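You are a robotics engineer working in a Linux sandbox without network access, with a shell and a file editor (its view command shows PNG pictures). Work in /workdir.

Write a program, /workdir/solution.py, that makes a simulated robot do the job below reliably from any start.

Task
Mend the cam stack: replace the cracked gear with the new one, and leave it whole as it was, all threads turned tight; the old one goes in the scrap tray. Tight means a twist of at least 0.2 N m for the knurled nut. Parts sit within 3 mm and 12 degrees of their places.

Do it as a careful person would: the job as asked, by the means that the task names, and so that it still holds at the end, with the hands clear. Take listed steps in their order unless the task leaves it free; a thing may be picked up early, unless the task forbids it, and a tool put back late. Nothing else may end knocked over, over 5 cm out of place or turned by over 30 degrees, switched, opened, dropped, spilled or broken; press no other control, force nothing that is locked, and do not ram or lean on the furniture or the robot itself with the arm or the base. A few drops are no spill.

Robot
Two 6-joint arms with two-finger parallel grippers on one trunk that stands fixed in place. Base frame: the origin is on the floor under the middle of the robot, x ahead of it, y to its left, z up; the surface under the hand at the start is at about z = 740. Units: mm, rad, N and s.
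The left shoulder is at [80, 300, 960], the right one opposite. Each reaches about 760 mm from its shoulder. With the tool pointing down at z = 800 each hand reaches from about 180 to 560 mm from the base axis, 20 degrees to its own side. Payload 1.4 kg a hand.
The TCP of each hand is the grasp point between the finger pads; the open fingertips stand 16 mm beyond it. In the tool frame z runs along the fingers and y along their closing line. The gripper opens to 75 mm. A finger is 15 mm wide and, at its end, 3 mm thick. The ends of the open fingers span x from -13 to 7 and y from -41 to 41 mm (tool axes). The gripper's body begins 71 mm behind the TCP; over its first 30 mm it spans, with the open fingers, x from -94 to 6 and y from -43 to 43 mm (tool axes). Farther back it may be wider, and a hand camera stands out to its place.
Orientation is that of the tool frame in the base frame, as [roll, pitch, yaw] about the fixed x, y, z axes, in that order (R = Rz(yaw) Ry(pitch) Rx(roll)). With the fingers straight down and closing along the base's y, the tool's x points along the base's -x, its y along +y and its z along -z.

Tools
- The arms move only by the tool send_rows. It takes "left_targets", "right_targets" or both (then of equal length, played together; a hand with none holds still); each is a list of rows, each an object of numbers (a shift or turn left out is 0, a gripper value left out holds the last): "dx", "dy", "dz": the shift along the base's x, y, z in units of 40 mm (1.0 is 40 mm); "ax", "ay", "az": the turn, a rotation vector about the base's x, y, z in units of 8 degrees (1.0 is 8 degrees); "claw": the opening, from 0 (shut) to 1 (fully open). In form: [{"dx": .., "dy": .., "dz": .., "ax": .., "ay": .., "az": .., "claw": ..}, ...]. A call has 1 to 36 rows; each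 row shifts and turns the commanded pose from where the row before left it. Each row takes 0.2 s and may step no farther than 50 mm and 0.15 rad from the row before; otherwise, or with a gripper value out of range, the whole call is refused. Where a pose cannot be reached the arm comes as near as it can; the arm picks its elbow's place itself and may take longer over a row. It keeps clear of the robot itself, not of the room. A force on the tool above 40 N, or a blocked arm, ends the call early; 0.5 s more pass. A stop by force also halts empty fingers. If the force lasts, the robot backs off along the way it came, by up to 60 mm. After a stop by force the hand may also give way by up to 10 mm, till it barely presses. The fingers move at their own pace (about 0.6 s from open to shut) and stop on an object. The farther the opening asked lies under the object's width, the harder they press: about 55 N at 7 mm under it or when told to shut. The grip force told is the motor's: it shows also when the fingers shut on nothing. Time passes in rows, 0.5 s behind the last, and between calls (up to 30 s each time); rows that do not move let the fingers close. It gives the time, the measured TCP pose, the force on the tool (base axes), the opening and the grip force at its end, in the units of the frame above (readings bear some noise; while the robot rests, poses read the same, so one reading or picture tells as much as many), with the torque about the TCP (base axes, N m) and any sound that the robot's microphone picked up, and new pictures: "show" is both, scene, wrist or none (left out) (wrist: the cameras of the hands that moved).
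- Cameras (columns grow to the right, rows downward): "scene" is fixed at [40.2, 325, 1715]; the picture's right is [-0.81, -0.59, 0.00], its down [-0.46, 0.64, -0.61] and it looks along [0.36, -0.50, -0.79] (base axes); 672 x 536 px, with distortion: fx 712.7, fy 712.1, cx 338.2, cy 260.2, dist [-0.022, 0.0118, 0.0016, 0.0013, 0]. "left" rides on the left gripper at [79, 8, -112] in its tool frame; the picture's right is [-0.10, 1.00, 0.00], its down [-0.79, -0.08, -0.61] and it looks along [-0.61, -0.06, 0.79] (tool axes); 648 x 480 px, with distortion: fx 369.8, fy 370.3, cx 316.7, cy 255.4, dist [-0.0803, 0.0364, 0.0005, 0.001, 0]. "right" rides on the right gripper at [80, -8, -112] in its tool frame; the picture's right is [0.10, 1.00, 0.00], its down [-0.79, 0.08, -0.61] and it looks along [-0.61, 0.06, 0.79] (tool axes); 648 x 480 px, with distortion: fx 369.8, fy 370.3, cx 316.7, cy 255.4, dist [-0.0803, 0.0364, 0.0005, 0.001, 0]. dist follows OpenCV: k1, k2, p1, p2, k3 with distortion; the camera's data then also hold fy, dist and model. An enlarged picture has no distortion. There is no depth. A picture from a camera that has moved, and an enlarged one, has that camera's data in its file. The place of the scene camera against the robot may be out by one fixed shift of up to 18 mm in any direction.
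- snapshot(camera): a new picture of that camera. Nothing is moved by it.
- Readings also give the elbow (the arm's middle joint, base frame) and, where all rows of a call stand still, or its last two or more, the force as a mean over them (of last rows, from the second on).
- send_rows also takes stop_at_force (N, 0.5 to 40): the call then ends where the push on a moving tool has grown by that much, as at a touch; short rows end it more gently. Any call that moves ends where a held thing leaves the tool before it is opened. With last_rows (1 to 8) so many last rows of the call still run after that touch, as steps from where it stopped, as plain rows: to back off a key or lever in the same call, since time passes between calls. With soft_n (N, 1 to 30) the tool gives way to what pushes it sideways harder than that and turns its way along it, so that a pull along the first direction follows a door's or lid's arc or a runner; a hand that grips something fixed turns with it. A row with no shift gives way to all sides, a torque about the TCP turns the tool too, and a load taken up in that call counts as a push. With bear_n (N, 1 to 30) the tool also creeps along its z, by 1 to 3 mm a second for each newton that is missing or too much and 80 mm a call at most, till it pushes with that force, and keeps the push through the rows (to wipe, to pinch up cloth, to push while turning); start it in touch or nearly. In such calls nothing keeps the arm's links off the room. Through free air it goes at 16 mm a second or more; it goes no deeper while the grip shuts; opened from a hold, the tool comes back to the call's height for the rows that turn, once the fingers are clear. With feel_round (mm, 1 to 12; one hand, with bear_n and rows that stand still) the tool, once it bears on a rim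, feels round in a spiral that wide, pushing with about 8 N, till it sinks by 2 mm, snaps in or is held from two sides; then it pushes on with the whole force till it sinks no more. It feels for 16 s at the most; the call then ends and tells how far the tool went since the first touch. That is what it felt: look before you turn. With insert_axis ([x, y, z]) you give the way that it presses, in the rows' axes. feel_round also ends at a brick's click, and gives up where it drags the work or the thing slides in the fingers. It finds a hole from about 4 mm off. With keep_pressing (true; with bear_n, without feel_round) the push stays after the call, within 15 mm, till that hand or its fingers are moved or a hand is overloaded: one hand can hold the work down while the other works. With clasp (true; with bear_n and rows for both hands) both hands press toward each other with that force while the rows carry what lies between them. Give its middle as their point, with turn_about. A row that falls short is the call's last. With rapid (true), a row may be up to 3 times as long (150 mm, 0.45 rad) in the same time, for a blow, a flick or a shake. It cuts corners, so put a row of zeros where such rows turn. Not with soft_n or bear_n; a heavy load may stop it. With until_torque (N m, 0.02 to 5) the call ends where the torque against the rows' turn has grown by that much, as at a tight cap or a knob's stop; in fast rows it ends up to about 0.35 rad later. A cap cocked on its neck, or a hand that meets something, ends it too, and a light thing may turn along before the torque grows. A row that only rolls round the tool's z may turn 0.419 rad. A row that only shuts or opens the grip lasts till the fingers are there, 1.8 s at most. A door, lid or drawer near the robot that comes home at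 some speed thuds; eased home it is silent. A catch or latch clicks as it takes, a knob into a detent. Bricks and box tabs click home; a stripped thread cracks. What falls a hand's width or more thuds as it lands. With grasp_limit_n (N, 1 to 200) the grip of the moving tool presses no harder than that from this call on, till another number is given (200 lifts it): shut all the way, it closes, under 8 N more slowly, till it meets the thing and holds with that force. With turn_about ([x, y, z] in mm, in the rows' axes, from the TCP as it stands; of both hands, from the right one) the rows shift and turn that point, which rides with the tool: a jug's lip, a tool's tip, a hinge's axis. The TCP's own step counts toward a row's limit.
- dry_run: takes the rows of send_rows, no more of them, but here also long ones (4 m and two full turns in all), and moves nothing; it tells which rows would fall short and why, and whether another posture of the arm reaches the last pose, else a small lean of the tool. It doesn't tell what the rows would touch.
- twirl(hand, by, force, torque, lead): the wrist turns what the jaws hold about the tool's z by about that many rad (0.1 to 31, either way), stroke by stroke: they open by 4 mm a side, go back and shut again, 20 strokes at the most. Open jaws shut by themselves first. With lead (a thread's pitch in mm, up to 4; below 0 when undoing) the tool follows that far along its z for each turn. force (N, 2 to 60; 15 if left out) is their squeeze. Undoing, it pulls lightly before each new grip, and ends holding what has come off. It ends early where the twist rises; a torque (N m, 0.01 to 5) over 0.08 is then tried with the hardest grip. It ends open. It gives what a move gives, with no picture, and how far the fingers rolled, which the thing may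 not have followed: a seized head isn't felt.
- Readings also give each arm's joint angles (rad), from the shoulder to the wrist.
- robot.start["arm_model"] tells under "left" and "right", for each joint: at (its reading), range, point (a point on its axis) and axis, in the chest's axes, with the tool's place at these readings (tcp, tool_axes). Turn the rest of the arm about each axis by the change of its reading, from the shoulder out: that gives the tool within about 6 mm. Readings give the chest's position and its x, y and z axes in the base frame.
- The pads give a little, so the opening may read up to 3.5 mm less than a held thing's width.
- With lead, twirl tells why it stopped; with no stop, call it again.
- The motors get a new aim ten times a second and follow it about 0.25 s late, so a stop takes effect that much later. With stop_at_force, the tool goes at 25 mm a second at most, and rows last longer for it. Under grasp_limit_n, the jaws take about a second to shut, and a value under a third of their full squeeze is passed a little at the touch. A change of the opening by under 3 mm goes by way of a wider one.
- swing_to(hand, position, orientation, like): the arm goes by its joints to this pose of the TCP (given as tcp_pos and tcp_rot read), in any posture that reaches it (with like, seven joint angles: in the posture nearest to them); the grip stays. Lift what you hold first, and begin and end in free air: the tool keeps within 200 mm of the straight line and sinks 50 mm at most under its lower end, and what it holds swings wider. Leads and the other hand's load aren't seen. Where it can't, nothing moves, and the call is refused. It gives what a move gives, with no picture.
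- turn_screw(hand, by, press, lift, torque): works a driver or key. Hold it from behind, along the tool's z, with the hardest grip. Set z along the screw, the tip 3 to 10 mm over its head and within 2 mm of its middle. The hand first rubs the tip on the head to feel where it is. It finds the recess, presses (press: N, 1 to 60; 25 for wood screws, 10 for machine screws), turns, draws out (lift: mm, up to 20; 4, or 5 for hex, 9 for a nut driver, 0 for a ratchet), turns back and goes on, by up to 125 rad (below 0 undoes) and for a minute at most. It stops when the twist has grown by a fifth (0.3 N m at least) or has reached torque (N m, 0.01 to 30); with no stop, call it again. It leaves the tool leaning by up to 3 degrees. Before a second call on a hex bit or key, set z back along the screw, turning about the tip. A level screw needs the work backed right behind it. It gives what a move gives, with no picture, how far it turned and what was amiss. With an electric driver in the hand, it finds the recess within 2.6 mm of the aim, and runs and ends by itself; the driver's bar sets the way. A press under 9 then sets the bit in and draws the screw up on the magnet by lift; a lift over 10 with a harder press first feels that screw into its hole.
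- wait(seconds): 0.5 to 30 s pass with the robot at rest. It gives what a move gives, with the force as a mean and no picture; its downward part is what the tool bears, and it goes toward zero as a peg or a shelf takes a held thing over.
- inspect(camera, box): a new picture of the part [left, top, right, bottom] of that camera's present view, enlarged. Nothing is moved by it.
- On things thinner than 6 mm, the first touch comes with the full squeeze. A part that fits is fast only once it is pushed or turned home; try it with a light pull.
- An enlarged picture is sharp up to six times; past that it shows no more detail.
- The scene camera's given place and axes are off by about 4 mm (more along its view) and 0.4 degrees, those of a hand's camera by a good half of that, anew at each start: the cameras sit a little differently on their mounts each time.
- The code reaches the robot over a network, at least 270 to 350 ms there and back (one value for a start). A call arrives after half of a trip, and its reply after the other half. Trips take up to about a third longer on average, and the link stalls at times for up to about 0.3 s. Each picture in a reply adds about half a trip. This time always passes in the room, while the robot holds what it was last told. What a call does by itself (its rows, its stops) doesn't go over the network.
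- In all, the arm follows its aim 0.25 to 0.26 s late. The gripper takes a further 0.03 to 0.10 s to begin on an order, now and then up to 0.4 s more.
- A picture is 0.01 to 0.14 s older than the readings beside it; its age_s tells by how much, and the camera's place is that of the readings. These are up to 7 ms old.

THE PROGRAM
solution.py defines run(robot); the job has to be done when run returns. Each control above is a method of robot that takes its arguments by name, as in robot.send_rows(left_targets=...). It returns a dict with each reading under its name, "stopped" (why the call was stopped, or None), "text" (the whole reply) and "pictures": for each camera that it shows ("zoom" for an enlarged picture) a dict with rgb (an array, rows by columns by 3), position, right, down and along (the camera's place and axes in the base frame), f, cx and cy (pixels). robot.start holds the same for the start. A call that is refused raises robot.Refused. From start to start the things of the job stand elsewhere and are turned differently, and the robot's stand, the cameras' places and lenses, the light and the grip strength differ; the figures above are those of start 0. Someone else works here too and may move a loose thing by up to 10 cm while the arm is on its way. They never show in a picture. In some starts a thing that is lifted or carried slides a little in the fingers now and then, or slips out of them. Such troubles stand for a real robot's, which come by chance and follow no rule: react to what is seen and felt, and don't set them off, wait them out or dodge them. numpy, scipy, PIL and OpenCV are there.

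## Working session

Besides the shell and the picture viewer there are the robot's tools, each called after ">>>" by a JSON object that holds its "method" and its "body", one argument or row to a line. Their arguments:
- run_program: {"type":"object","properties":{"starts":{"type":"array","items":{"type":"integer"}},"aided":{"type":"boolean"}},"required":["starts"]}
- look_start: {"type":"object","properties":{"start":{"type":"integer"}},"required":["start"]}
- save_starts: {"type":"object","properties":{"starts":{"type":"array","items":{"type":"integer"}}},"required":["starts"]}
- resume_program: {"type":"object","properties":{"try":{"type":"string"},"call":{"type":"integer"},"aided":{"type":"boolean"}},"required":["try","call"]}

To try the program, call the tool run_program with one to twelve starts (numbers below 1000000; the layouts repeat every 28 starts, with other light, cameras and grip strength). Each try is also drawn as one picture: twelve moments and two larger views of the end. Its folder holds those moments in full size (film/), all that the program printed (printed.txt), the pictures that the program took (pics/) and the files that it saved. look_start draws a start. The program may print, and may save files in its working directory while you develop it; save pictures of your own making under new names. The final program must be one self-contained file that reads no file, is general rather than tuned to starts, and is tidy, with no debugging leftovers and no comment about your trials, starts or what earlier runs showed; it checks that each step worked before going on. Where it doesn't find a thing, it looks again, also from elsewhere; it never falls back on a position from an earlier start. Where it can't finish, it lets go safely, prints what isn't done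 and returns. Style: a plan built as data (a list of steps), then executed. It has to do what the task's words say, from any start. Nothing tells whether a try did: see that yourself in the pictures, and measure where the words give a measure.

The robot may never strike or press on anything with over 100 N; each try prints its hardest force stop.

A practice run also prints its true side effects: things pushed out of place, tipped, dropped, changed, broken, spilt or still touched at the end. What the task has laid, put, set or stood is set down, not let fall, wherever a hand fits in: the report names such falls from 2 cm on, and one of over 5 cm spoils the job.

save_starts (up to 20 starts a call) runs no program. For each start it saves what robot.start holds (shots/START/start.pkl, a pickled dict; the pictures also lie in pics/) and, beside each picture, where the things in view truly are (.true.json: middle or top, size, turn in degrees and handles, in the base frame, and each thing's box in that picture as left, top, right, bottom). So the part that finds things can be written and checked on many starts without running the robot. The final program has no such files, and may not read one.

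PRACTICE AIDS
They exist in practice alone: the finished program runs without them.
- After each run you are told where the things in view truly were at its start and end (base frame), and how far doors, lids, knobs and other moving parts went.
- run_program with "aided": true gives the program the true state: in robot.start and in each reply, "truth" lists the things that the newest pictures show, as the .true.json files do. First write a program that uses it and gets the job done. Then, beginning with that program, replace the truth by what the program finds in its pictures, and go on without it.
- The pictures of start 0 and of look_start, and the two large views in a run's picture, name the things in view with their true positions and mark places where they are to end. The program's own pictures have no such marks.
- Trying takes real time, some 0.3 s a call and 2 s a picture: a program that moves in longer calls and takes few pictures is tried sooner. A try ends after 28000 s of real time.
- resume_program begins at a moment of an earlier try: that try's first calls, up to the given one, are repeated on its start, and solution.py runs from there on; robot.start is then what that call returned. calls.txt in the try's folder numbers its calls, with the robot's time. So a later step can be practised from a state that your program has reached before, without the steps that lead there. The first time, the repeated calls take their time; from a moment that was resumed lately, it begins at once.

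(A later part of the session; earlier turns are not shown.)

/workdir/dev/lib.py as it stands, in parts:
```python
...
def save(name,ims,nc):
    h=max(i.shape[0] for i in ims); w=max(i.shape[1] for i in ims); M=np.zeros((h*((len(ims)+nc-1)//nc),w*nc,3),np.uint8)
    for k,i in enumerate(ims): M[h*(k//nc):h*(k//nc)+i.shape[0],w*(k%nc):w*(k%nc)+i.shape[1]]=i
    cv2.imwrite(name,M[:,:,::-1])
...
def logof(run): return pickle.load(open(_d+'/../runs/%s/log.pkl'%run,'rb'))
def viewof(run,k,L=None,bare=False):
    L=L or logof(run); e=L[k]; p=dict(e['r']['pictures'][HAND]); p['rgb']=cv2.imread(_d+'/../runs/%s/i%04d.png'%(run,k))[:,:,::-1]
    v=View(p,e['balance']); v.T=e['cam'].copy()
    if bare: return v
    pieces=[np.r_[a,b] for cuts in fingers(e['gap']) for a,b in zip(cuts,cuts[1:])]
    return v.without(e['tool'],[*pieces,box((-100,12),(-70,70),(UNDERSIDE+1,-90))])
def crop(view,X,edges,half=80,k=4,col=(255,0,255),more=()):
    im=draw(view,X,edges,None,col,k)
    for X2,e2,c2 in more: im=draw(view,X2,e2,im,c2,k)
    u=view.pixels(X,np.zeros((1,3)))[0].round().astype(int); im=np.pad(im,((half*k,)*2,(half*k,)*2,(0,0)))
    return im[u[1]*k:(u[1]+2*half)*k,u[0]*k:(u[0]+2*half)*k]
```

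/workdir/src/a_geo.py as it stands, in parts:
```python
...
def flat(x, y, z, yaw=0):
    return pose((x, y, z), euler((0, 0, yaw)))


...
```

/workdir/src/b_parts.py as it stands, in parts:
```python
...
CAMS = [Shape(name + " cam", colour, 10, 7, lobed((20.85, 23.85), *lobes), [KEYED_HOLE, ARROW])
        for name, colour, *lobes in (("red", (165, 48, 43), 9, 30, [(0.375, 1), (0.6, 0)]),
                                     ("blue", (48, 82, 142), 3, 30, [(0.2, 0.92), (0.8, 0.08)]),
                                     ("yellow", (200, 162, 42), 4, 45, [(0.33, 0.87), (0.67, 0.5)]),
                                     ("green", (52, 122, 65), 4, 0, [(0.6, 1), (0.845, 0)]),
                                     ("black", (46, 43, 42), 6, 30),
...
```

```bash
cd /workdir && awk '/^=== 4 /,/^=== 8 /' runs/012_start0/out.txt | cut -c1-200; awk '/^=== 11 /,/^let go/' runs/012_start0/out.txt | cut -c1-200 | grep -v '^left_' | head -60
```

```text
=== 4 set the nut aside  call 76 t 163 wall 283
  77 t169 send n25   -> tip [ -40.2 -121.3  872.9] h -34.2 lean 7.5 lead [-0.5 -0.3  1.2] gap 25.0 F [ 1.  0. -0.] Mz 0.01 
  78 t171 send n5   -> tip [ -40.4 -124.4  785.9] h -35.1 lean 8.6 lead [-1.5 -0.2 -3.1] gap 25.0 F [-1. -0.  0.] Mz 0.02 
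  79 look
     knurled nut held spot 0.65 n 271 share 0.81 [ -41.5 -123.8  794.2] [  0.1   0.3 110. ] d [0.2 0.2 0.4] TRUE off [-0.5  0.1 -1.3] yaw -162 tilt 1
       learn base y [-1.1 -0.  -0.7] [-0.1 -0.2] n 81 share 0.81 tip moved [0.7 0.1 0.2] 
     free [ -68. -110.] True
  80 t173 send n3   -> tip [ -66.6 -116.5  787.7] h -35.2 lean 7.8 lead [-0.3  3.6  2.4] gap 25.0 F [ 3.  0. -1.] Mz 0.05 
  81 t174 send n2   -> tip [ -66.4 -109.8  773.4] h -35.4 lean 8.7 lead [-2.5  2.  -2.7] gap 25.0 F [-2. -0.  2.] Mz 0.00 
  82 t176 send n5   -> tip [ -68.3 -108.5  746.1] h -34.7 lean 8.5 lead [-1.7  0.4 -2.9] gap 25.0 F [ 2. -0.  1.] Mz 0.01 
  83 t177 send n2   -> tip [ -66.9 -110.1  746. ] h -34.4 lean 8.5 lead [ 2.3  0.1 -1.4] gap 25.0 F [-3.  0.  1.] Mz -0.03 
  84 t179 send n2 claw 41  -> tip [ -65.  -110.   746.1] h -34.4 lean 8.8 lead [ 0.6 -0.3 -1.6] gap 40.9 F [-1. -0.  1.] Mz -0.01 
  85 t180 send n4   -> tip [ -67.8 -111.1  786. ] h -34.9 lean 8.1 lead [1.7 1.1 2.5] gap 40.9 F [-1.  0. -1.] Mz 0.03 
  86 look
       learn base y [ 0.6 -0.3  0.9] [-0.4 -0.1] n 98 share 0.92 tip moved [-0.9  0.3 -0.6] 
       learn y [0.6 0.4 0.6] [ 0.4 -0.2] n 378 share 0.85 tip moved [ 0.   0.  -0.1] 
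     knurled nut rest spot 0.84 n 378 share 0.85 [ -68.1 -108.9  755. ] [  0.1  -0.  110.7] d [-0.2  0.3  0. ] TRUE off [-0.2  0.1  0.5] yaw -162 tilt 0
=== 5 set the pressure plate aside  call 86 t 180 wall 307
  87 t184 send n10 claw 49  -> tip [  1.5  -3.9 889.6] h -35.3 lean 9.9 lead [-0.3  1.6 -3.2] gap 48.9 F [-1. -0. -1.] Mz 0.02 
  88 t185 send n2   -> tip [  0.5   0.2 871.3] h -35.0 lean 9.7 lead [-2.   1.  -4.9] gap 48.9 F [ 0. -0.  0.] Mz 0.02 
  89 look
       learn base y [ 0.2 -0.3  0.2] [-0.  -0.3] n 113 share 0.82 tip moved [-0.2  0.3 -0.1] 
       learn y [-0.4  0.9  0.8] [ 0.3 -1.2] n 230 share 0.79 tip moved [-0.  -0.2  0.1] 
     pressure plate thr spot 0.78 n 230 share 0.79 [  0.1   0.4 858. ] [ 0.1 -0.2 -0.2] d [ 0.1  0.4 -0. ] TRUE off [ 0.2  0.4 -0. ] yaw -12 tilt 0
  90 t187 send n4   -> tip [ -1.3   1.4 852.4] h -34.7 lean 10.0 lead [-1.5  1.1 -3.5] gap 48.9 F [1. 1. 1.] Mz 0.03 
  91 t188 send n2   -> tip [  0.1   0.6 854. ] h -35.0 lean 10.0 lead [-0.3  1.2 -1.5] gap 48.9 F [-5. -2. -1.] Mz 0.00 
  92 t190 send n2 claw 0 {'grasp_limit_n': 35} -> tip [  0.4   0.8 854.4] h -35.1 lean 10.2 lead [-0.3  0.4 -1.9] gap 32.5 F [0. 0. 0.] Mz -0.04 
  93 look
       learn base y [-0.2 -0.1  0.5] [0.3 0.1] n 129 share 0.91 tip moved [-0.   0.1 -0.1] 
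       learn y [-0.9  1.6  1.4] [0.5 0.8] n 161 share 0.83 tip moved [-0.  -0.3  0.1] 
     pressure plate thr spot 0.50 n 161 share 0.83 [  0.3   0.6 858. ] [ 0.   0.1 -0.1] d [ 0.3  0.6 -0. ] TRUE off [ 0.3  0.6 -0. ] yaw -12 tilt 0
  94 t193 send n6   -> tip [  0.5   0.6 883.9] h -35.1 lean 10.0 lead [-0.3  0.7  4.9] gap 32.5 F [-0.  0. -0.] Mz -0.03 
  95 t195 send n7   -> tip [ -39.2 -192.5  884.7] h -35.3 lean 9.6 lead [-2.3  1.3  1.4] gap 32.5 F [ 1.  1. -1.] Mz -0.03 
  96 t197 send n6   -> tip [ -41.7 -191.8  789.4] h -35.2 lean 10.9 lead [-3.3  1.6 -4.8] gap 32.5 F [ 0. -1. -0.] Mz 0.03 
  97 look
     pressure plate held spot 0.57 n 214 share 0.79 [ -41.9 -191.9  793.1] [-0.6 -0.9 -0.2] d [-0.  0. -0.] TRUE off [ 0.1 -0.9  0.1] yaw -12 tilt 1
       learn base y [-0.8 -1.5 -0.9] [-1.1  0.3] n 49 share 0.96 tip moved [0.  1.  0.4] 
     free [ -68. -178.] True
  98 t199 send n3   -> tip [ -67.9 -180.5  788.7] h -35.1 lean 9.3 lead [-0.2  2.2  1.2] gap 32.5 F [ 2. -0. -0.] Mz 0.00 
  99 t200 send n2   -> tip [ -67.1 -177.9  769.7] h -34.9 lean 10.1 lead [-2.5  2.  -2.6] gap 32.5 F [1. 0. 0.] Mz 0.02 
  100 t202 send n5   -> tip [ -68.1 -177.   744.1] h -34.6 lean 9.9 lead [-2.4  0.3 -3.5] gap 32.5 F [ 1. -1.  1.] Mz 0.01 
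  101 t204 send n2 claw 49  -> tip [ -68.1 -177.3  743.1] h -35.0 lean 9.9 lead [-2.5  0.1 -2.5] gap 48.8 F [-0. -0. -0.] Mz 0.01 
  102 t205 send n4   -> tip [ -66.9 -177.9  784.2] h -34.7 lean 9.8 lead [0.8 0.6 2.4] gap 48.8 F [ 0.  1. -1.] Mz -0.05 
  103 look
       learn base y [ 0.4 -0.2 -0.3] [-0.3 -0.2] n 53 share 0.82 tip moved [-0.3  0.2 -0.1] 
       learn y [ 2.  -1.2 -3.1] [-0.7 -1.9] n 217 share 0.61 tip moved [-0.1 -0.1  0.2] 
     pressure plate rest spot 0.84 n 217 share 0.61 [ -68.  -177.2  748. ] [-0.  -0.1  0.9] d [ 0.4 -0.4 -0. ] TRUE off [-0.  -0.2 -0. ] yaw -11 tilt 0
=== 6 set cam 6 aside  call 103 t 205 wall 340
  104 t209 send n11 claw 63  -> tip [  2.9  -5.4 889.4] h -35.1 lean 9.8 lead [-1.9  3.8 -3.2] gap 62.7 F [-2. -1. -1.] Mz 0.02 
  105 t211 send n3   -> tip [ -0.2   1.7 864.1] h -35.3 lean 9.9 lead [-2.8  1.4 -5.7] gap 62.7 F [-0.  0.  0.] Mz 0.05 
  106 look
       learn base y [0.2 0.1 0.2] [ 0.1 -0.2] n 115 share 0.82 tip moved [-0.2 -0.  -0.2] 
       learn y [ 0.1  0.7 -0.5] [0.2 0.1] n 332 share 0.88 tip moved [-0.  -0.2  0.3] 
     orange cam thr spot 0.74 n 332 share 0.88 [ -0.    0.5 849.9] [0.1 0.  9.3] d [-0.   0.5 -0.1] TRUE off [-0.1  1.5 -0.1] yaw 0 tilt 0
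  107 t213 send n4   -> tip [ -1.8   2.2 845.2] h -34.6 lean 10.2 lead [-2.2  0.8 -6.2] gap 62.7 F [1. 0. 0.] Mz 0.00 
  108 t214 send n2   -> tip [ -1.4   2.  841.9] h -34.7 lean 9.8 lead [ 0.3 -0.2 -1.5] gap 62.7 F [-3. -2. -1.] Mz 0.04 
  109 t216 send n2   -> tip [  0.2   0.1 843.5] h -35.0 lean 9.8 lead [0.1 0.2 2.5] gap 62.7 F [-1. -1.  0.] Mz 0.01 
  110 t217 send n2 claw 0 {'grasp_limit_n': 35} -> tip [  0.8   0.4 845.6] h -35.2 lean 10.1 lead [-0.4 -0.1  0.1] gap 46.2 F [ 1.  1. -0.] Mz 0.00 
  111 look
       learn base y [-0.6 -0.1  0.6] [0.4 0. ] n 135 share 0.94 tip moved [ 0.2  0.1 -0.1] 
       learn y [ 0.3  0.4 -0.3] [ 0.3 -0.1] n 288 share 0.86 tip moved [-0.  -0.1  0.2] 
     orange cam thr spot 0.57 n 288 share 0.86 [  0.1   0.4 849.9] [ 0.1 -0.   9.4] d [ 0.1  0.4 -0.1] TRUE off [-0.9  1.4 -0.1] yaw 0 tilt 0
  112 t220 send n6   -> tip [  1.2   0.4 885.9] h -35.3 lean 9.9 lead [-0.1 -0.3  3.5] gap 46.2 F [-0.  0. -1.] Mz -0.02 
  113 t222 send n7   -> tip [-111.9 -127.6  874.8] h -45.0 lean 9.8 lead [-0.3 -0.1 -0.7] gap 46.2 F [ 2.  1. -0.] Mz -0.02 
  114 t224 send n5   -> tip [-110.5 -128.9  785. ] h -45.2 lean 10.4 lead [-3.7  0.5 -2. ] gap 46.2 F [-0. -0.  1.] Mz 0.02 
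  115 look
     orange cam held spot 0.57 n 349 share 0.84 [-111.6 -128.6  789.2] [ 0.1 -0.2 -0.6] d [ 0.  -0.1 -0. ] TRUE off [0.5 0.4 0.2] yaw 0 tilt 0
       learn base y [ 0.5 -1.   1. ] [ 0.1 -0.1] n 71 share 0.78 tip moved [-0.7  0.7 -0.5] 
     free [-136. -110.] True
  116 t226 send n3   -> tip [-131.6 -111.8  790.7] h -45.3 lean 10.1 lead [-3.2  0.4 -0.8] gap 46.2 F [ 1. -1.  0.] Mz 0.03 
  117 t227 send n2   -> tip [-136.6 -110.6  770.8] h -44.9 lean 10.4 lead [-3.4  0.2 -3.4] gap 46.2 F [-1. -0.  1.] Mz 0.00 
  118 t229 send n5   -> tip [-136.  -109.6  745. ] h -44.8 lean 10.3 lead [-3.   0.3 -3.7] gap 46.2 F [-0. -1.  2.] Mz 0.01 
  119 t231 send n2 claw 63  -> tip [-134.5 -109.4  744.7] h -44.9 lean 10.5 lead [-4.4 -0.  -3.5] gap 63.3 F [-1. -0.  1.] Mz -0.01 
  120 t232 send n4   -> tip [-135.7 -110.3  784.2] h -44.7 lean 10.2 lead [ 0.9 -0.   1.9] gap 63.3 F [ 0.  1. -1.] Mz 0.02 
  121 look
       learn base y [ 0.3 -0.1  0.7] [-0.1 -0. ] n 80 share 0.84 tip moved [-0.5  0.2 -0.4] 
       learn y [ 0.9 -0.4 -0.3] [-0.1 -0. ] n 366 share 0.79 tip moved [-0. -0.  0.] 
     orange cam rest spot 0.81 n 366 share 0.79 [-136.4 -109.4  750. ] [-0.   0.  -0.2] d [ 0.7 -0.3 -0. ] TRUE off [-0.4  1.5 -0. ] yaw -0 tilt 0
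=== 7 set cam 5 aside  call 121 t 232 wall 378
  122 t236 send n11 claw 63  -> tip [  1.7  -3.6 891. ] h -35.5 lean 10.0 lead [-0.6  1.6 -4.5] gap 63.3 F [-4. -2. -2.] Mz -0.04 
  123 t237 send n3   -> tip [  1.4  -0.5 852.5] h -34.9 lean 10.3 lead [-3.1  0.6 -5.4] gap 63.3 F [2. 1. 1.] Mz 0.03 
  124 look
       learn base y [-0.4 -0.5  0.6] [ 0.3 -0.1] n 126 share 0.89 tip moved [ 0.1  0.4 -0.1] 
       learn y [-0.   0.5 -0.2] [ 0.2 -0.2] n 207 share 0.63 tip moved [-0.  -0.1  0.2] 
     black cam thr spot 0.71 n 207 share 0.63 [ -0.1   0.3 839.9] [ 0.1 -0.1  9.5] d [-0.1  0.3 -0.1] TRUE off [-0.   0.3 -0.1] yaw 1 tilt 0
  125 t240 send n4   -> tip [ -1.5   1.4 834.3] h -34.7 lean 10.0 lead [-2.3  2.  -4.4] gap 63.3 F [-1. -0. -0.] Mz -0.01 
  126 t241 send n2   -> tip [ -0.1   1.9 834. ] h -34.9 lean 9.8 lead [ 0.1  0.6 -1.8] gap 63.3 F [-0.  0. -1.] Mz -0.01 
  127 t242 send n2   -> tip [ -0.1  -1.2 831.9] h -35.2 lean 10.1 lead [-0.3  1.   2.6] gap 63.3 F [-3. -0. -1.] Mz -0.05 
  128 t244 send n2   -> tip [  0.4   0.1 835.2] h -35.2 lean 10.1 lead [-0.   2.   4.1] gap 63.3 F [-0. -1. -1.] Mz 0.03 
  129 t246 send n2 claw 0 {'grasp_limit_n': 35} -> tip [  1.4   0.6 836.3] h -35.0 lean 10.2 lead [-1.   1.8  2.9] gap 45.0 F [1. 1. 0.] Mz 0.03 
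  130 look
       learn base y [-0.3  0.9  0.9] [ 0.5 -0.1] n 125 share 0.86 tip moved [ 0.1 -0.7 -0.3] 
       learn y [-0.1  1.2  0.2] [ 0.5 -0.3] n 140 share 0.52 tip moved [-0.  -0.2  0.2] 
     black cam thr spot 0.41 n 140 share 0.52 [  0.1   0.6 839.9] [ 0.1 -0.1  9. ] d [ 0.1  0.6 -0.1] TRUE off [ 0.1 -0.3 -0.1] yaw 1 tilt 0
  131 t248 send n7   -> tip [  1.   -0.2 886.4] h -34.9 lean 10.2 lead [-0.9  0.8  4.8] gap 45.0 F [ 0. -0. -0.] Mz 0.00 
  132 t250 send n6   -> tip [  26.2 -126.7  884.3] h -45.1 lean 10.0 lead [-2.2 -0.   1.8] gap 45.0 F [2. 0. 0.] Mz -0.02 
  133 t252 send n6   -> tip [  22.9 -128.   787.3] h -45.1 lean 10.5 lead [-2.4  0.3 -3.4] gap 45.0 F [1. 1. 1.] Mz -0.02 
  134 look
     black cam held spot 0.62 n 275 share 0.73 [  21.8 -126.8  791. ] [ 0.1 -0.5 -1.8] d [ 0.1 -0.1  0.1] TRUE off [-0.1  0.2 -1. ] yaw 0 tilt 0
       learn base y [-0.4 -0.3 -0.3] [-0.  0.] n 46 share 0.78 tip moved [0.3 0.2 0.2] 
     free [   0. -110.] True
  135 t254 send n3   -> tip [   0.2 -115.4  788.1] h -45.3 lean 9.6 lead [0.9 2.2 1.7] gap 45.0 F [ 5.  0. -1.] Mz 0.00 
  136 t256 send n2   -> tip [   3.2 -110.6  772.8] h -45.0 lean 10.4 lead [-2.5  1.3 -3.9] gap 45.0 F [0. 0. 0.] Mz -0.01 
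  137 t258 send n5   -> tip [   1.1 -109.1  745.5] h -44.7 lean 10.2 lead [-2.9  0.  -4.2] gap 45.0 F [0. 0. 2.] Mz -0.01 
  138 t259 send n2   -> tip [   1.6 -109.4  746.1] h -44.7 lean 10.3 lead [-1.6 -2.7 -2. ] gap 45.0 F [ 4.  2. -1.] Mz 0.04 
  139 t260 send n2 claw 63  -> tip [   1.7 -110.5  745.2] h -44.8 lean 10.4 lead [-1.7 -1.  -1. ] gap 63.1 F [0. 0. 1.] Mz 0.00 
  140 t262 send n4   -> tip [   2.2 -110.7  783.5] h -44.8 lean 10.1 lead [-0.7 -1.7  3.7] gap 63.1 F [-0. -0. -1.] Mz 0.00 
  141 look
       learn base y [-0.6 -0.2  0.7] [-0.1 -0. ] n 57 share 0.84 tip moved [ 0.3  0.2 -0.3] 
       learn y [ 0.9 -1.3 -1.2] [-0.2 -0.4] n 356 share 0.81 tip moved [-0.   0.   0.1] 
     black cam rest spot 0.81 n 356 share 0.81 [   0.5 -108.8  750. ] [-0.1 -0.1 -1.8] d [ 0.3 -0.8 -0. ] TRUE off [ 0.5  0.2 -0. ] yaw 0 tilt 0
=== 8 set cam 4 aside  call 141 t 262 wall 418
=== 11 set cam 1 aside  call 197 t 347 wall 537
  198 t351 send n10 claw 63  -> tip [  2.7   2.1 888.5] h -35.3 lean 10.2 lead [-2.7 -1.1 -1.9] gap 62.6 F [-4. -0. -1.] Mz -0.02 
  199 t353 send n5   -> tip [ -2.9  -1.2 813.4] h -34.8 lean 10.0 lead [-1.6 -0.6 -3.2] gap 62.6 F [-2. -1. -0.] Mz -0.01 
  200 look
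       learn base y [-0.5  0.1  0.6] [ 0.3 -0.1] n 118 share 0.74 tip moved [ 0.2 -0.  -0.1] 
       learn y [-0.3  0.7  0.3] [0.4 0.1] n 268 share 0.71 tip moved [-0.  -0.1  0.1] 
     red cam thr spot 0.59 n 268 share 0.71 [  0.    0.4 799.9] [0.1 0.  0.8] d [ 0.   0.4 -0.1] TRUE off [ 0.   0.4 -0.1] yaw -0 tilt 0
  201 t355 send n4   -> tip [  0.8   0.3 795.8] h -34.9 lean 9.7 lead [-2.8 -0.5 -4.7] gap 62.6 F [0. 0. 1.] Mz 0.02 
  202 t356 send n2   -> tip [  0.9   0.5 793.7] h -35.0 lean 10.0 lead [-2.1  0.   0.4] gap 62.6 F [0. 0. 0.] Mz 0.00 
  203 t358 send n2 claw 0 {'grasp_limit_n': 35} -> tip [  0.4  -0.3 793.5] h -35.2 lean 10.2 lead [-1.6  0.8  0.5] gap 46.9 F [-0. -1. -0.] Mz 0.00 
  204 look
       learn base y [-0.4 -0.   0.6] [0.6 0.5] n 120 share 0.83 tip moved [ 0. -0. -0.] 
       learn y [-0.4  0.7  0.2] [ 0.7 -0.1] n 230 share 0.72 tip moved [-0.  -0.1  0.1] 
     red cam thr spot 0.38 n 230 share 0.72 [ -0.1   0.3 799.9] [ 0.2 -0.1  0.8] d [-0.1  0.3 -0.1] TRUE off [-0.1  0.4 -0.1] yaw -0 tilt 0
  205 t362 send n12   -> tip [  0.7  -0.8 883.9] h -35.1 lean 10.1 lead [-1.2  1.3  4.6] gap 46.9 F [-1. -0. -1.] Mz -0.01 
  206 t365 send n8   -> tip [-174.2 -124.2  849. ] h -35.2 lean 10.1 lead [-3.3  1.2  1.1] gap 46.9 F [4. 2. 0.] Mz -0.05 
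  207 t366 send n4   -> tip [-177.8 -123.9  786.8] h -35.2 lean 10.7 lead [-3.9  2.3 -1.4] gap 46.9 F [ 0. -0.  1.] Mz -0.01 
  208 look
     red cam held spot 0.42 n 347 share 0.80 [-178.6 -123.4  792.7] [ 0.  -0.4  0.8] d [ 0.  -0.1 -0.1] TRUE off [-0.6  0.6 -0.3] yaw -0 tilt 1
       learn base y [-0.2  0.3 -0.5] [-0.1  0. ] n 79 share 0.78 tip moved [ 0.3 -0.1  0.1] 
     free [-204. -110.] True
  209 t368 send n3   -> tip [-199.9 -112.1  790.4] h -35.0 lean 10.4 lead [-3.2  1.  -0.5] gap 46.9 F [ 1. -1. -2.] Mz 0.03 
  210 t370 send n2   -> tip [-204.2 -109.9  769.6] h -34.9 lean 10.4 lead [-2.1 -0.1 -3.1] gap 46.9 F [0. 0. 0.] Mz 0.03 
!!!!! OUT OF REACH time: 370.7
rig
  211 t371 send n5   -> tip [-204.  -109.5  758.6] h -34.8 lean 10.3 lead [ -1.9  -1.7 -18.8] gap 46.9 F [-0. -0.  1.] Mz 0.00 
!!!!! OUT OF REACH time: 371.8
righ
  212 t372 send n3   -> tip [-205.2 -109.9  757.3] h -34.8 lean 10.2 lead [ -8.5  -5.1 -23.3] gap 46.9 F [-1. -1.  0.] Mz 0.02 
set cam 1 aside: the red cam meets something
  213 t373 send n4   -> tip [-170.3 -118.3  811.3] h -35.2 lean 11.4 lead [ -6.6  -4.5 -21.5] gap 46.9 F [-1.  0.  0.] Mz -0.03 
  214 t375 send n2   -> tip [-178.1 -123.2  798.7] h -35.0 lean 10.2 lead [ -8.7  -5.3 -23.9] gap 46.9 F [ 0. -0.  1.] Mz 0.01 
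  215 look
     red cam held spot 0.47 n 336 share 0.77 [-178.7 -122.5  804.4] [-0.1 -0.   1.1] d [ 0.  -0.  -0.1] TRUE off [ 0.3 -0.5 -0.6] yaw 0 tilt 0
       learn base y [ 0.2 -0.7  0.3] [-0.  0.] n 86 share 0.82 tip moved [-0.3  0.4 -0.2] 
     free [-204. -110.] True
  216 t377 send n3   -> tip [-195.6 -107.7  811.3] h -35.3 lean 10.4 lead [ -6.9  -4.1 -21.3] gap 46.9 F [ 1. -0.  0.] Mz 0.02 
  217 t378 send n3   -> tip [-205.6 -110.9  784. ] h -34.7 lean 9.7 lead [ -8.3  -4.7 -25.1] gap 46.9 F [-0. -0.  1.] Mz -0.02 
  218 t380 send n5   -> tip [-205.5 -111.6  757.5] h -35.2 lean 10.0 lead [ -9.3  -5.2 -23.9] gap 46.9 F [ 0.  0. -0.] Mz 0.00 
  219 t381 send n2   -> tip [-206.4 -112.   757.3] h -34.9 lean 10.0 lead [ -8.6  -4.4 -23.6] gap 46.9 F [-0. -0. -1.] Mz -0.01 
set cam 1 aside: the red cam meets something
  220 t383 send n4   -> tip [-169.8 -117.2  813.4] h -34.7 lean 10.8 lead [ -7.1  -4.5 -23.5] gap 46.9 F [-2.  0.  1.] Mz 0.00 
  221 t384 send n2   -> tip [-179.  -123.5  800.2] h -34.9 lean 10.2 lead [ -7.5  -5.1 -25.6] gap 46.9 F [-1.  1. -1.] Mz -0.01 
  222 look
     red cam held spot 0.42 n 345 share 0.79 [-179.4 -122.7  805.8] [-0.2  0.4  1.1] d [ 0.1  0.  -0. ] TRUE off [-0.4  0.2 -0.2] yaw 0 tilt 0
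       learn base y [-0.1 -0.3 -0. ] [ 0.1 -0.1] n 84 share 0.81 tip moved [0.  0.2 0. ] 
     free [-204. -110.] True
  223 t386 send n3   -> tip [-194.8 -107.3  814.6] h -35.3 lean 10.7 lead [ -7.8  -4.5 -24.7] gap 46.9 F [1. 1. 0.] Mz -0.02 
  224 t387 send n3   -> tip [-204.2 -110.7  785. ] h -34.9 lean 10.1 lead [ -9.4  -6.  -26.1] gap 46.9 F [ 1. -1.  1.] Mz -0.02 
  225 t389 send n5   -> tip [-204.5 -111.7  758.3] h -34.7 lean 10.1 lead [-10.5  -5.9 -24.7] gap 46.9 F [ 0. -1.  1.] Mz -0.03 
  226 t390 send n2   -> tip [-205.4 -111.2  757.8] h -35.0 lean 10.0 lead [ -9.4  -4.8 -24. ] gap 46.9 F [-0.  1.  0.] Mz 0.04 
set cam 1 aside: the red cam meets something
  227 t392 send n4   -> tip [-171.  -117.1  812.4] h -35.0 lean 11.2 lead [ -5.9  -4.6 -22.4] gap 46.9 F [-1. -0.  0.] Mz 0.00 
  228 t393 send n2   -> tip [-177.5 -122.9  799.5] h -35.0 lean 10.0 lead [ -9.5  -5.  -24.7] gap 46.9 F [0. 1. 0.] Mz -0.02 
  229 look
     red cam held spot 0.46 n 350 share 0.80 [-178.2 -122.3  805.4] [0.  0.4 1. ] d [ 0.1 -0.  -0. ] TRUE off [-0.2 -0.3 -0.6] yaw 0 tilt 0
       learn base y [ 0.2 -0.6  0.2] [0. 0.] n 80 share 0.76 tip moved [-0.2  0.4 -0.1] 
     free [-204. -110.] True
  230 t395 send n3   -> tip [-195.1 -106.5  811.9] h -35.2 lean 10.5 lead [ -7.5  -5.2 -21.9] gap 46.9 F [ 1.  0. -1.] Mz 0.02 
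  231 t397 send n3   -> tip [-204.5 -111.2  783.5] h -34.8 lean 10.3 lead [ -8.9  -6.4 -24.6] gap 46.9 F [-1.  0.  1.] Mz -0.01 
```

```bash
cd /workdir && awk '/^=== 7 /,/^=== 8 /' runs/012_start5/out.txt | cut -c1-200 | head -40;  awk '/^=== 0 /,/^=== 1 /' runs/012_start10/out.txt | cut -c1-200 | head -40; grep -h "black cam" runs/012_start3/out.txt | cut -c1-170
```

```text
=== 7 set cam 5 aside  call 135 t 265 wall 412
  136 t268 send n11 claw 63  -> tip [  0.9  -2.3 891.8] h -35.7 lean 10.4 lead [-0.1  1.1 -5.4] gap 63.1 F [-2. -2.  0.] Mz -0.01 
  137 t270 send n3   -> tip [  1.6  -0.4 852.4] h -35.1 lean 10.0 lead [-2.9  0.8 -6.1] gap 63.1 F [1. 0. 1.] Mz -0.02 
  138 look
       learn base y [-0.2  0.1  0.5] [ 0.  -0.2] n 116 share 0.87 tip moved [ 0.1 -0.  -0.2] 
       learn y [ 0.3  0.6 -0.3] [ 0.3 -0.1] n 192 share 0.59 tip moved [-0.  -0.2  0.2] 
     black cam thr spot 0.66 n 192 share 0.59 [  0.1   0.5 839.9] [ 0.1 -0.   9.1] d [ 0.1  0.5 -0.1] TRUE off [ 0.1  0.5 -0.1] yaw 0 tilt 0
  139 t272 send n4   -> tip [ -1.1   0.2 833.4] h -34.7 lean 10.0 lead [-1.3  0.5 -5.5] gap 63.1 F [ 1. -0.  1.] Mz -0.01 
  140 t274 send n2   -> tip [  0.4   0.8 833. ] h -35.1 lean 10.1 lead [ 1.2  1.2 -1.4] gap 63.1 F [-1. -0. -1.] Mz 0.01 
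  141 t276 send n2 claw 0 {'grasp_limit_n': 35} -> tip [  0.4   0.8 833.5] h -35.1 lean 10.1 lead [ 1.1  1.3 -1.9] gap 44.7 F [-0. -0. -0.] Mz 0.01 
  142 look
       learn base y [ 0.1 -0.1  0.6] [ 0.2 -0.2] n 127 share 0.89 tip moved [-0.2  0.1 -0.3] 
     black cam thr spot 0.32 n 124 share 0.49 NONE at [  0.   0. 840.] [0. 0. 0.]
set cam 5 aside: the fingers missed the black cam
  143 t278 send n2 claw 68  -> tip [  0.3   0.9 833.7] h -35.1 lean 10.1 lead [ 1.1  1.3 -2.4] gap 68.0 F [-1. -1.  1.] Mz -0.01 
  144 t280 send n4   -> tip [ -2.   -0.2 894.8] h -34.9 lean 9.7 lead [1.9 0.  5. ] gap 68.0 F [ 1. -0. -0.] Mz 0.01 
  145 t281 send n2   -> tip [  0.2   1.  903.5] h -34.7 lean 10.2 lead [0.8 0.5 1.3] gap 68.0 F [-0.  0.  0.] Mz 0.02 
  146 look
       learn base y [ 0.3  0.2 -0.6] [-0.2 -0.4] n 98 share 0.82 tip moved [-0.1 -0.1  0.2] 
       learn y [ 0.4  0.7 -0.2] [-0.1 -0.3] n 248 share 0.75 tip moved [-0.  -0.4  0.1] 
     black cam climb spot 0.73 n 248 share 0.75 [  0.2   0.3 839.8] [ 0.  -0.2  9.3] d [ 0.2  0.3 -0.2] TRUE off [ 0.2  0.3 -0.2] yaw 0 tilt 0
  147 t284 send n4 claw 63  -> tip [  1.3   0.8 892.5] h -34.8 lean 10.2 lead [-0.8 -0.6 -6.4] gap 62.9 F [3. 1. 2.] Mz -0.04 
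  148 t285 send n3   -> tip [ -0.1   0.1 853.5] h -35.2 lean 10.2 lead [-1.1 -1.  -6. ] gap 62.9 F [0. 1. 0.] Mz 0.01 
  149 look
       learn base y [-0.6 -0.1  0. ] [ 0.  -0.3] n 120 share 0.89 tip moved [0.4 0.1 0.2] 
       learn y [ 0.3  0.7 -0.2] [0.3 0.1] n 199 share 0.61 tip moved [-0.  -0.2  0.2] 
     black cam thr spot 0.65 n 199 share 0.61 [  0.2   0.5 839.9] [0.1 0.  9.3] d [ 0.2  0.5 -0.1] TRUE off [ 0.2  0.6 -0.1] yaw 0 tilt 0
  150 t288 send n4   -> tip [  0.2   0.1 834.5] h -34.9 lean 10.1 lead [-1.7 -0.1 -6.2] gap 62.9 F [0. 1. 1.] Mz 0.01 
  151 t290 send n2 claw 0 {'grasp_limit_n': 35} -> tip [  0.7   0.5 832.8] h -34.8 lean 10.1 lead [-2.2 -0.5 -4.5] gap 44.9 F [ 1. -1.  1.] Mz 0.03 
  152 look
       learn base y [-0.4 -0.2  0.7] [ 0.2 -0.1] n 117 share 0.83 tip moved [ 0.2  0.2 -0.2] 
     black cam thr spot 0.35 n 115 share 0.46 NONE at [  0.   0. 840.] [0. 0. 0.]
set cam 5 aside: the fingers missed the black cam
  153 t292 send n2 claw 68  -> tip [  1.    0.6 832.6] h -34.7 lean 10.1 lead [-2.3 -0.4 -4.5] gap 67.7 F [-0. -0.  0.] Mz 0.00 
  154 t294 send n4   -> tip [ -2.1  -1.1 896.1] h -34.7 lean 9.8 lead [1.9 1.2 3.5] gap 67.7 F [-0. -0. -1.] Mz 0.02 
  155 t295 send n2   -> tip [  2.9   2.1 904.3] h -35.2 lean 10.4 lead [0.8 0.9 2.8] gap 67.7 F [-4. -3. -3.] Mz -0.01 
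  156 look
       learn base y [ 0.6  0.3 -0.1] [-0.1 -0.3] n 92 share 0.78 tip moved [-0.3 -0.2 -0.2] 
       learn y [ 0.4  0.3 -0.2] [-0.  -0.5] n 253 share 0.77 tip moved [-0.  -0.2  0.1] 
     black cam climb spot 0.72 n 253 share 0.77 [  0.1   0.2 840.2] [ 0.  -0.2  7.9] d [0.1 0.2 0.2] TRUE off [0.2 0.2 0.2] yaw -0 tilt 0
=== 0 find the stack  call 0 t 0 wall 0
  1 look
     spot base [ 18. -30.] 0.47
       learn base y [ 19.4 -27.6   4.8] [ 0.2 -0.7] n 125 share 0.76 tip moved [-15.4  27.6  -2.3] 
  2 t3 send n6   -> tip [-70.7  -4.5 941.8] h -0.4 lean 4.5 lead [ 2.   1.8 -1.8] gap 75.2 F [-1. -1. -2.] Mz 0.02 
  3 t4 send n2   -> tip [-70.1   0.3 939. ] h 0.1 lean 4.8 lead [-0.1  0.6 -3. ] gap 75.2 F [-1.  0. -0.] Mz 0.01 
  4 look
     spot base [-4.  2.] 0.42
       learn base y [-0.   2.5 -1.3] [ 0.6 -1.2] n 126 share 0.64 tip moved [ 2.9 -1.7  2.1] 
       learn base y [ 0.2 -0.  -0.1] [ 0.  -0.5] n 124 share 0.77 tip moved [0.4 0.1 0.2] 
       learn y [ 2.6 -0.3 -3.6] [0.2 0.7] n 269 share 0.60 tip moved [0.3 0.7 0.4] 
     knurled nut thr spot 0.77 n 269 share 0.60 [ -0.1  -0.  872.4] [-0.   0.1 -0.2] d [-0.1 -0.  -0.1] TRUE off [-0.1 -0.  -0.1] yaw -0 tilt 0
  5 t7 send n9   -> tip [-21.2  20.8 906.3] h -44.7 lean 9.9 lead [ 1.1 -0.5 -1.3] gap 75.2 F [-2. -1. -0.] Mz 0.02 
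  6 t9 send n2   -> tip [-22.9  19.9 900.7] h -44.6 lean 9.8 lead [ 1.3 -0.7  1.6] gap 75.2 F [ 1.  1. -0.] Mz 0.05 
  7 look
     spot base [0. 0.] 0.33
       learn base y [0.7 0.4 1.5] [0.2 0.1] n 121 share 0.61 tip moved [-0.5 -0.2 -1.1] 
       learn base y [-0.1  0.1  0.4] [0.  0.1] n 120 share 0.81 tip moved [ 0.  -0.1 -0.1] 
       learn y [ 3.  -1.4 -4.3] [0.7 1.4] n 291 share 0.65 tip moved [-0.3 -0.5  0.8] 
     knurled nut thr spot 0.64 n 291 share 0.65 [ -0.    0.4 872.3] [ 0.1  0.2 -0.4] d [-0.   0.4 -0.2] TRUE off [-0.   0.4 -0.2] yaw -0 tilt 0
  8 t14 send n18   -> tip [-12.2 -18.2 904.5] h 69.9 lean 7.8 lead [1.4 0.4 0.8] gap 75.2 F [ 1.  1. -1.] Mz -0.02 
  9 t15 send n2   -> tip [ -9.9 -20.2 905.3] h 70.4 lean 7.9 lead [1.4 0.6 0.3] gap 75.2 F [-2. -0. -1.] Mz -0.02 
  10 look
     spot base [-2.  0.] 0.38
       learn base y [-0.2  0.9  0.3] [0.1 0.4] n 106 share 0.54 tip moved [ 0.2 -0.6 -0.1] 
       learn base y [ 0. -0.  0.] [0.1 0.3] n 108 share 0.72 tip moved [-0.   0.1  0. ] 
     knurled nut thr spot 0.52 n 218 share 0.49 NONE at [  0.    0.  872.5] [0. 0. 0.]
  11 t18 send n8   -> tip [  2.7  -4.2 901.8] h 109.0 lean 9.9 lead [-1.3  1.6 -1.8] gap 75.2 F [-2. -1. -1.] Mz -0.01 
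  12 t20 send n2   -> tip [  0.2  -0.2 900.3] h 110.1 lean 10.0 lead [-1.5  1.7 -2.1] gap 75.2 F [-2. -1. -0.] Mz 0.00 
  13 look
     spot base [2. 4.] 0.23
       weak base 56 0.38
find the stack: the stack's base is not to be seen
  14 t22 send n2 claw 68  -> tip [ -0.4   0.1 899.5] h 110.3 lean 10.1 lead [-1.   1.5 -1.3] gap 68.3 F [-1. -1. -0.] Mz -0.02 
  15 look
     spot base [2. 2.] 0.23
       learn base y [ 0.7 -0.4 -0.1] [-0.2 -0.6] n 71 share 0.50 tip moved [-0.4  0.3  0. ] 
  16 t27 send n17   -> tip [-70.1  -0.1 938.4] h 0.3 lean 4.5 lead [ 0.1 -0.2  1.7] gap 68.3 F [-2. -2. -1.] Mz 0.05 
  17 t28 send n2   -> tip [-70.   -0.6 939.4] h -0.1 lean 4.9 lead [0.1 0.3 2.2] gap 68.3 F [2. 0. 0.] Mz -0.02 
  18 look
     black cam thr spot 0.66 n 177 share 0.54 [ -0.2   0.4 839.8] [-0.  -0.1  8.7] d [-0.2  0.4 -0.2] TRUE off [-0.2  0.4 -0.2] yaw 1 tilt 0
     black cam thr spot 0.34 n 77 share 0.25 NONE at [  0.   0. 840.] [0. 0. 0.]
set cam 5 aside: the fingers missed the black cam
     black cam climb spot 0.73 n 138 share 0.41 NONE at [  0.   0. 840.] [0. 0. 0.]
     black cam climb spot 0.67 n 164 share 0.49 NONE at [  0.   0. 848.] [0. 0. 0.]
     black cam climb spot 0.39 n 91 share 0.25 NONE at [  0.   0. 858.] [0. 0. 0.]
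     black cam climb spot 0.23  NONE at [  0.   0. 868.] [0. 0. 0.]
     black cam climb spot 0.08  NONE at [  0.   0. 875.] [0. 0. 0.]
     black cam climb spot 0.04  NONE at [  0.   0. 883.] [0. 0. 0.]
     wide black cam [ 32.4  21.8 750. ] [  0.   0. -84.] 0.38
     black cam rest spot 0.30  NONE at [ 32.4  21.8 750. ] [  0.   0. -84.]
     black cam rest spot 0.30 n 92 share 0.28 NONE at [ 32.4  21.8 758. ] [  0.   0. -84.]
     wide black cam [ -6.8  28.5 750. ] [   0.    0. -144.] 0.39
     black cam rest spot 0.06  NONE at [ -6.8  28.5 750. ] [   0.    0. -144.]
     black cam rest spot 0.12  NONE at [ -6.8  28.5 758. ] [   0.    0. -144.]
     wide black cam [-28.3  45.1 750. ] [ 0.  0. 24.] 0.33
     wide black cam [ 226.4 -328.7  750. ] [  0.   0. 120.] 0.31
     wide black cam [ 42.9  -8.7 750. ] [ 0.  0. 84.] 0.26
     wide black cam [-302.8  175.9  750. ] [  0.   0. 120.] 0.22
     wide black cam [-301.6 -343.8  750. ] [  0.   0. 180.] 0.25
set cam 5 aside: the black cam is nowhere to be seen
     black cam climb spot 0.72 n 229 share 0.70 [  0.2   0.3 840.5] [-0.  -0.3  9.1] d [0.2 0.3 0.5] TRUE off [-0.8  0.3  0.5] yaw 0 tilt 0
     black cam thr spot 0.65 n 195 share 0.60 [  0.3   0.4 840. ] [ 0.  -0.   9.1] d [ 0.3  0.4 -0. ] TRUE off [-0.7  0.4 -0. ] yaw 0 tilt 0
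     black cam thr spot 0.40 n 78 share 0.25 NONE at [  0.   0. 840.] [0. 0. 0.]
set cam 5 aside: the fingers missed the black cam
     black cam climb spot 0.72 n 163 share 0.55 [  0.1   0.5 836.8] [ -0.8   1.4 128.3] d [ 0.1  0.5 -3.2] TRUE off [-0.8  0.4 -3.2] yaw 120 tilt 0
     black cam climb spot 0.75 n 168 share 0.58 [  0.3   0.3 840.1] [ -0.3  -0.1 127.9] d [0.3 0.3 3.3] TRUE off [-0.7  0.3  0.1] yaw 120 tilt 0
     black cam thr spot 0.39 n 104 share 0.34 NONE at [  0.   0. 840.] [0. 0. 0.]
set cam 5 aside: the fingers missed the black cam
     black cam climb spot 0.73 n 224 share 0.69 [  0.2   0.3 840.6] [ 0.  -0.2  7.1] d [0.2 0.3 0.6] TRUE off [-0.8  0.3  0.6] yaw 0 tilt 0
     black cam thr spot 0.63 n 186 share 0.57 [  0.3   0.4 840. ] [ 0.  -0.1  7.2] d [0.3 0.4 0. ] TRUE off [-0.7  0.4  0. ] yaw 0 tilt 0
     black cam thr spot 0.39 n 126 share 0.50 [  0.3   0.7 840. ] [-0.   0.2  8.4] d [0.3 0.7 0. ] TRUE off [-0.7  0.7  0. ] yaw 1 tilt 0
     black cam held spot 0.62 n 241 share 0.66 [  28.4 -122.1  798.5] [ 0.  -0.6  7. ] d [ 0.  -0.4  0.2] TRUE off [-1.5 -0.1 -0.5] yaw -0 tilt 1
     black cam rest spot 0.79 n 334 share 0.76 [  -0.6 -109.3  750. ] [-0.  -0.1  6.6] d [ 0.2 -0.3 -0. ] TRUE off [ 0.4  0.7 -0. ] yaw -0 tilt 0
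```

```bash
cd /workdir && cat > v4.py <<'E'
import sys; sys.path.insert(0,'dev')
from lib import *
for run in ('012_start0','012_start3'):
    L=logof(run)
    for k,e in enumerate(L):
        if 'out of reach' in e['r'].get('text',''):
            print(k,[l for l in e['r']['text'].split('\n') if not l.startswith('left')], {k:v for k,v in e['r'].items() if k not in('text','truth','pictures')}.keys())
    print(np.array(L[0]['r']['arm_model']['right']['range']))
ims=[]
for run,ks in (('012_start5',(138,142,146)),('012_start3',None)):
    L=logof(run)
    ks=ks or [k for k,e in enumerate(L) if any(m[0]=='black cam' for m in e.get('measures',[]))][:3]
    for k in ks:
        v=viewof(run,k,L,True); v.rgb=255*(v.rgb/255)**0.6; ims.append(crop(v,flat(0,0,840,9),CAMS[4].edges))
save('tmp/m.png',ims,3)
E
python3 v4.py
```

```text
211 ['time: 370.7', 'right_tcp_pos: [257.4, -234.1, 775.7]', 'right_tcp_rot: [3.103, 0.202, 2.55]', 'right_ft_force: [-0.3, -0.2, 1.1]', 'right_torque: [0.06, 0.09, 0.0]', 'right_finger_gap: 46.9', 'right_grip_force: 32.6', 'right_joint angles: [0.267, 0.101, 0.0, 2.641, 0.236, 1.698, 0.845]', 'right_elbow: [106.6, -289.4, 1225.3]', "right hand out of reach, approached as far as the arm can: row 2 (row 2: the arm would meet the robot's body; short by 3.0 mm and 0.0 rad)", "right joints allow a turn about the tool's z of: [1.222, 0.0]", 'chest position: [0.3, 0.0, 960.1]', 'chest axes: [[1.0, 0.0, 0.0], [0.0, 1.0, 0.0], [0.0, 0.0, 1.0]]'] dict_keys(['stopped', 'time', 'right_tcp_pos', 'right_tcp_rot', 'right_ft_force', 'right_torque', 'right_finger_gap', 'right_grip_force', 'right_joint angles', 'right_elbow', 'right hand out of reach, approached as far as the arm can', "right joints allow a turn about the tool's z of", 'chest position', 'chest axes'])
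212 ['time: 371.8', 'right_tcp_pos: [256.2, -234.5, 774.3]', 'right_tcp_rot: [3.107, 0.199, 2.55]', 'right_ft_force: [-0.7, -0.6, 0.5]', 'right_torque: [0.0, 0.01, 0.02]', 'right_finger_gap: 46.9', 'right_grip_force: 32.7', 'right_joint angles: [0.267, 0.106, 0.0, 2.644, 0.234, 1.698, 0.845]', 'right_elbow: [107.0, -288.6, 1222.8]', "right hand out of reach, approached as far as the arm can: row 1 (row 1: the arm would meet the robot's body; short by 4.0 mm and 0.017 rad)", "right joints allow a turn about the tool's z of: [1.222, 0.0]", 'chest position: [0.3, 0.0, 960.1]', 'chest axes: [[1.0, 0.0, 0.0], [0.0, 1.0, 0.0], [0.0, 0.0, 1.0]]'] dict_keys(['stopped', 'time', 'right_tcp_pos', 'right_tcp_rot', 'right_ft_force', 'right_torque', 'right_finger_gap', 'right_grip_force', 'right_joint angles', 'right_elbow', 'right hand out of reach, approached as far as the arm can', "right joints allow a turn about the tool's z of", 'chest position', 'chest axes'])
[[-2.58  3.02]
 [-1.54  2.06]
 [ 0.    0.  ]
 [ 0.03  3.05]
 [-1.54  1.54]
 [ 0.03  3.11]
 [-2.06  2.06]]
254 ['time: 450.6', 'right_tcp_pos: [253.2, -181.4, 771.3]', 'right_tcp_rot: [3.103, 0.157, 2.534]', 'right_ft_force: [-0.1, -0.2, 0.7]', 'right_torque: [0.0, 0.0, -0.04]', 'right_finger_gap: 44.8', 'right_grip_force: 30.5', 'right_joint angles: [0.469, 0.194, 0.0, 2.553, 0.284, 1.691, 1.066]', 'right_elbow: [125.4, -268.2, 1217.4]', "right hand out of reach, approached as far as the arm can: row 3 (row 3: the arm would meet the robot's body; short by 4.0 mm and 0.0 rad)", "right joints allow a turn about the tool's z of: [0.873, 0.0]", 'chest position: [-0.0, -0.0, 960.0]', 'chest axes: [[1.0, 0.0, 0.0], [0.0, 1.0, 0.0], [0.0, 0.0, 1.0]]'] dict_keys(['stopped', 'time', 'right_tcp_pos', 'right_tcp_rot', 'right_ft_force',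 'right_torque', 'right_finger_gap', 'right_grip_force', 'right_joint angles', 'right_elbow', 'right hand out of reach, approached as far as the arm can', "right joints allow a turn about the tool's z of", 'chest position', 'chest axes'])
255 ['time: 451.6', 'right_tcp_pos: [253.2, -181.5, 771.3]', 'right_tcp_rot: [3.103, 0.157, 2.534]', 'right_ft_force: [0.6, 0.2, 0.4]', 'right_torque: [0.02, 0.04, 0.02]', 'right_finger_gap: 44.8', 'right_grip_force: 30.9', 'right_joint angles: [0.469, 0.194, 0.0, 2.553, 0.286, 1.691, 1.066]', 'right_elbow: [125.4, -268.2, 1217.4]', "right hand out of reach, approached as far as the arm can: row 1 (row 1: the arm would meet the robot's body; short by 6.0 mm and 0.017 rad)", "right joints allow a turn about the tool's z of: [0.873, 0.0]", 'chest position: [-0.0, -0.0, 960.0]', 'chest axes: [[1.0, 0.0, 0.0], [0.0, 1.0, 0.0], [0.0, 0.0, 1.0]]'] dict_keys(['stopped', 'time', 'right_tcp_pos', 'right_tcp_rot', 'right_ft_force', 'right_torque', 'right_finger_gap', 'right_grip_force', 'right_joint angles', 'right_elbow', 'right hand out of reach, approached as far as the arm can', "right joints allow a turn about the tool's z of", 'chest position', 'chest axes'])
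[[-2.58  3.02]
 [-1.54  2.06]
 [ 0.    0.  ]
 [ 0.03  3.05]
 [-1.54  1.54]
 [ 0.03  3.11]
 [-2.06  2.06]]
```

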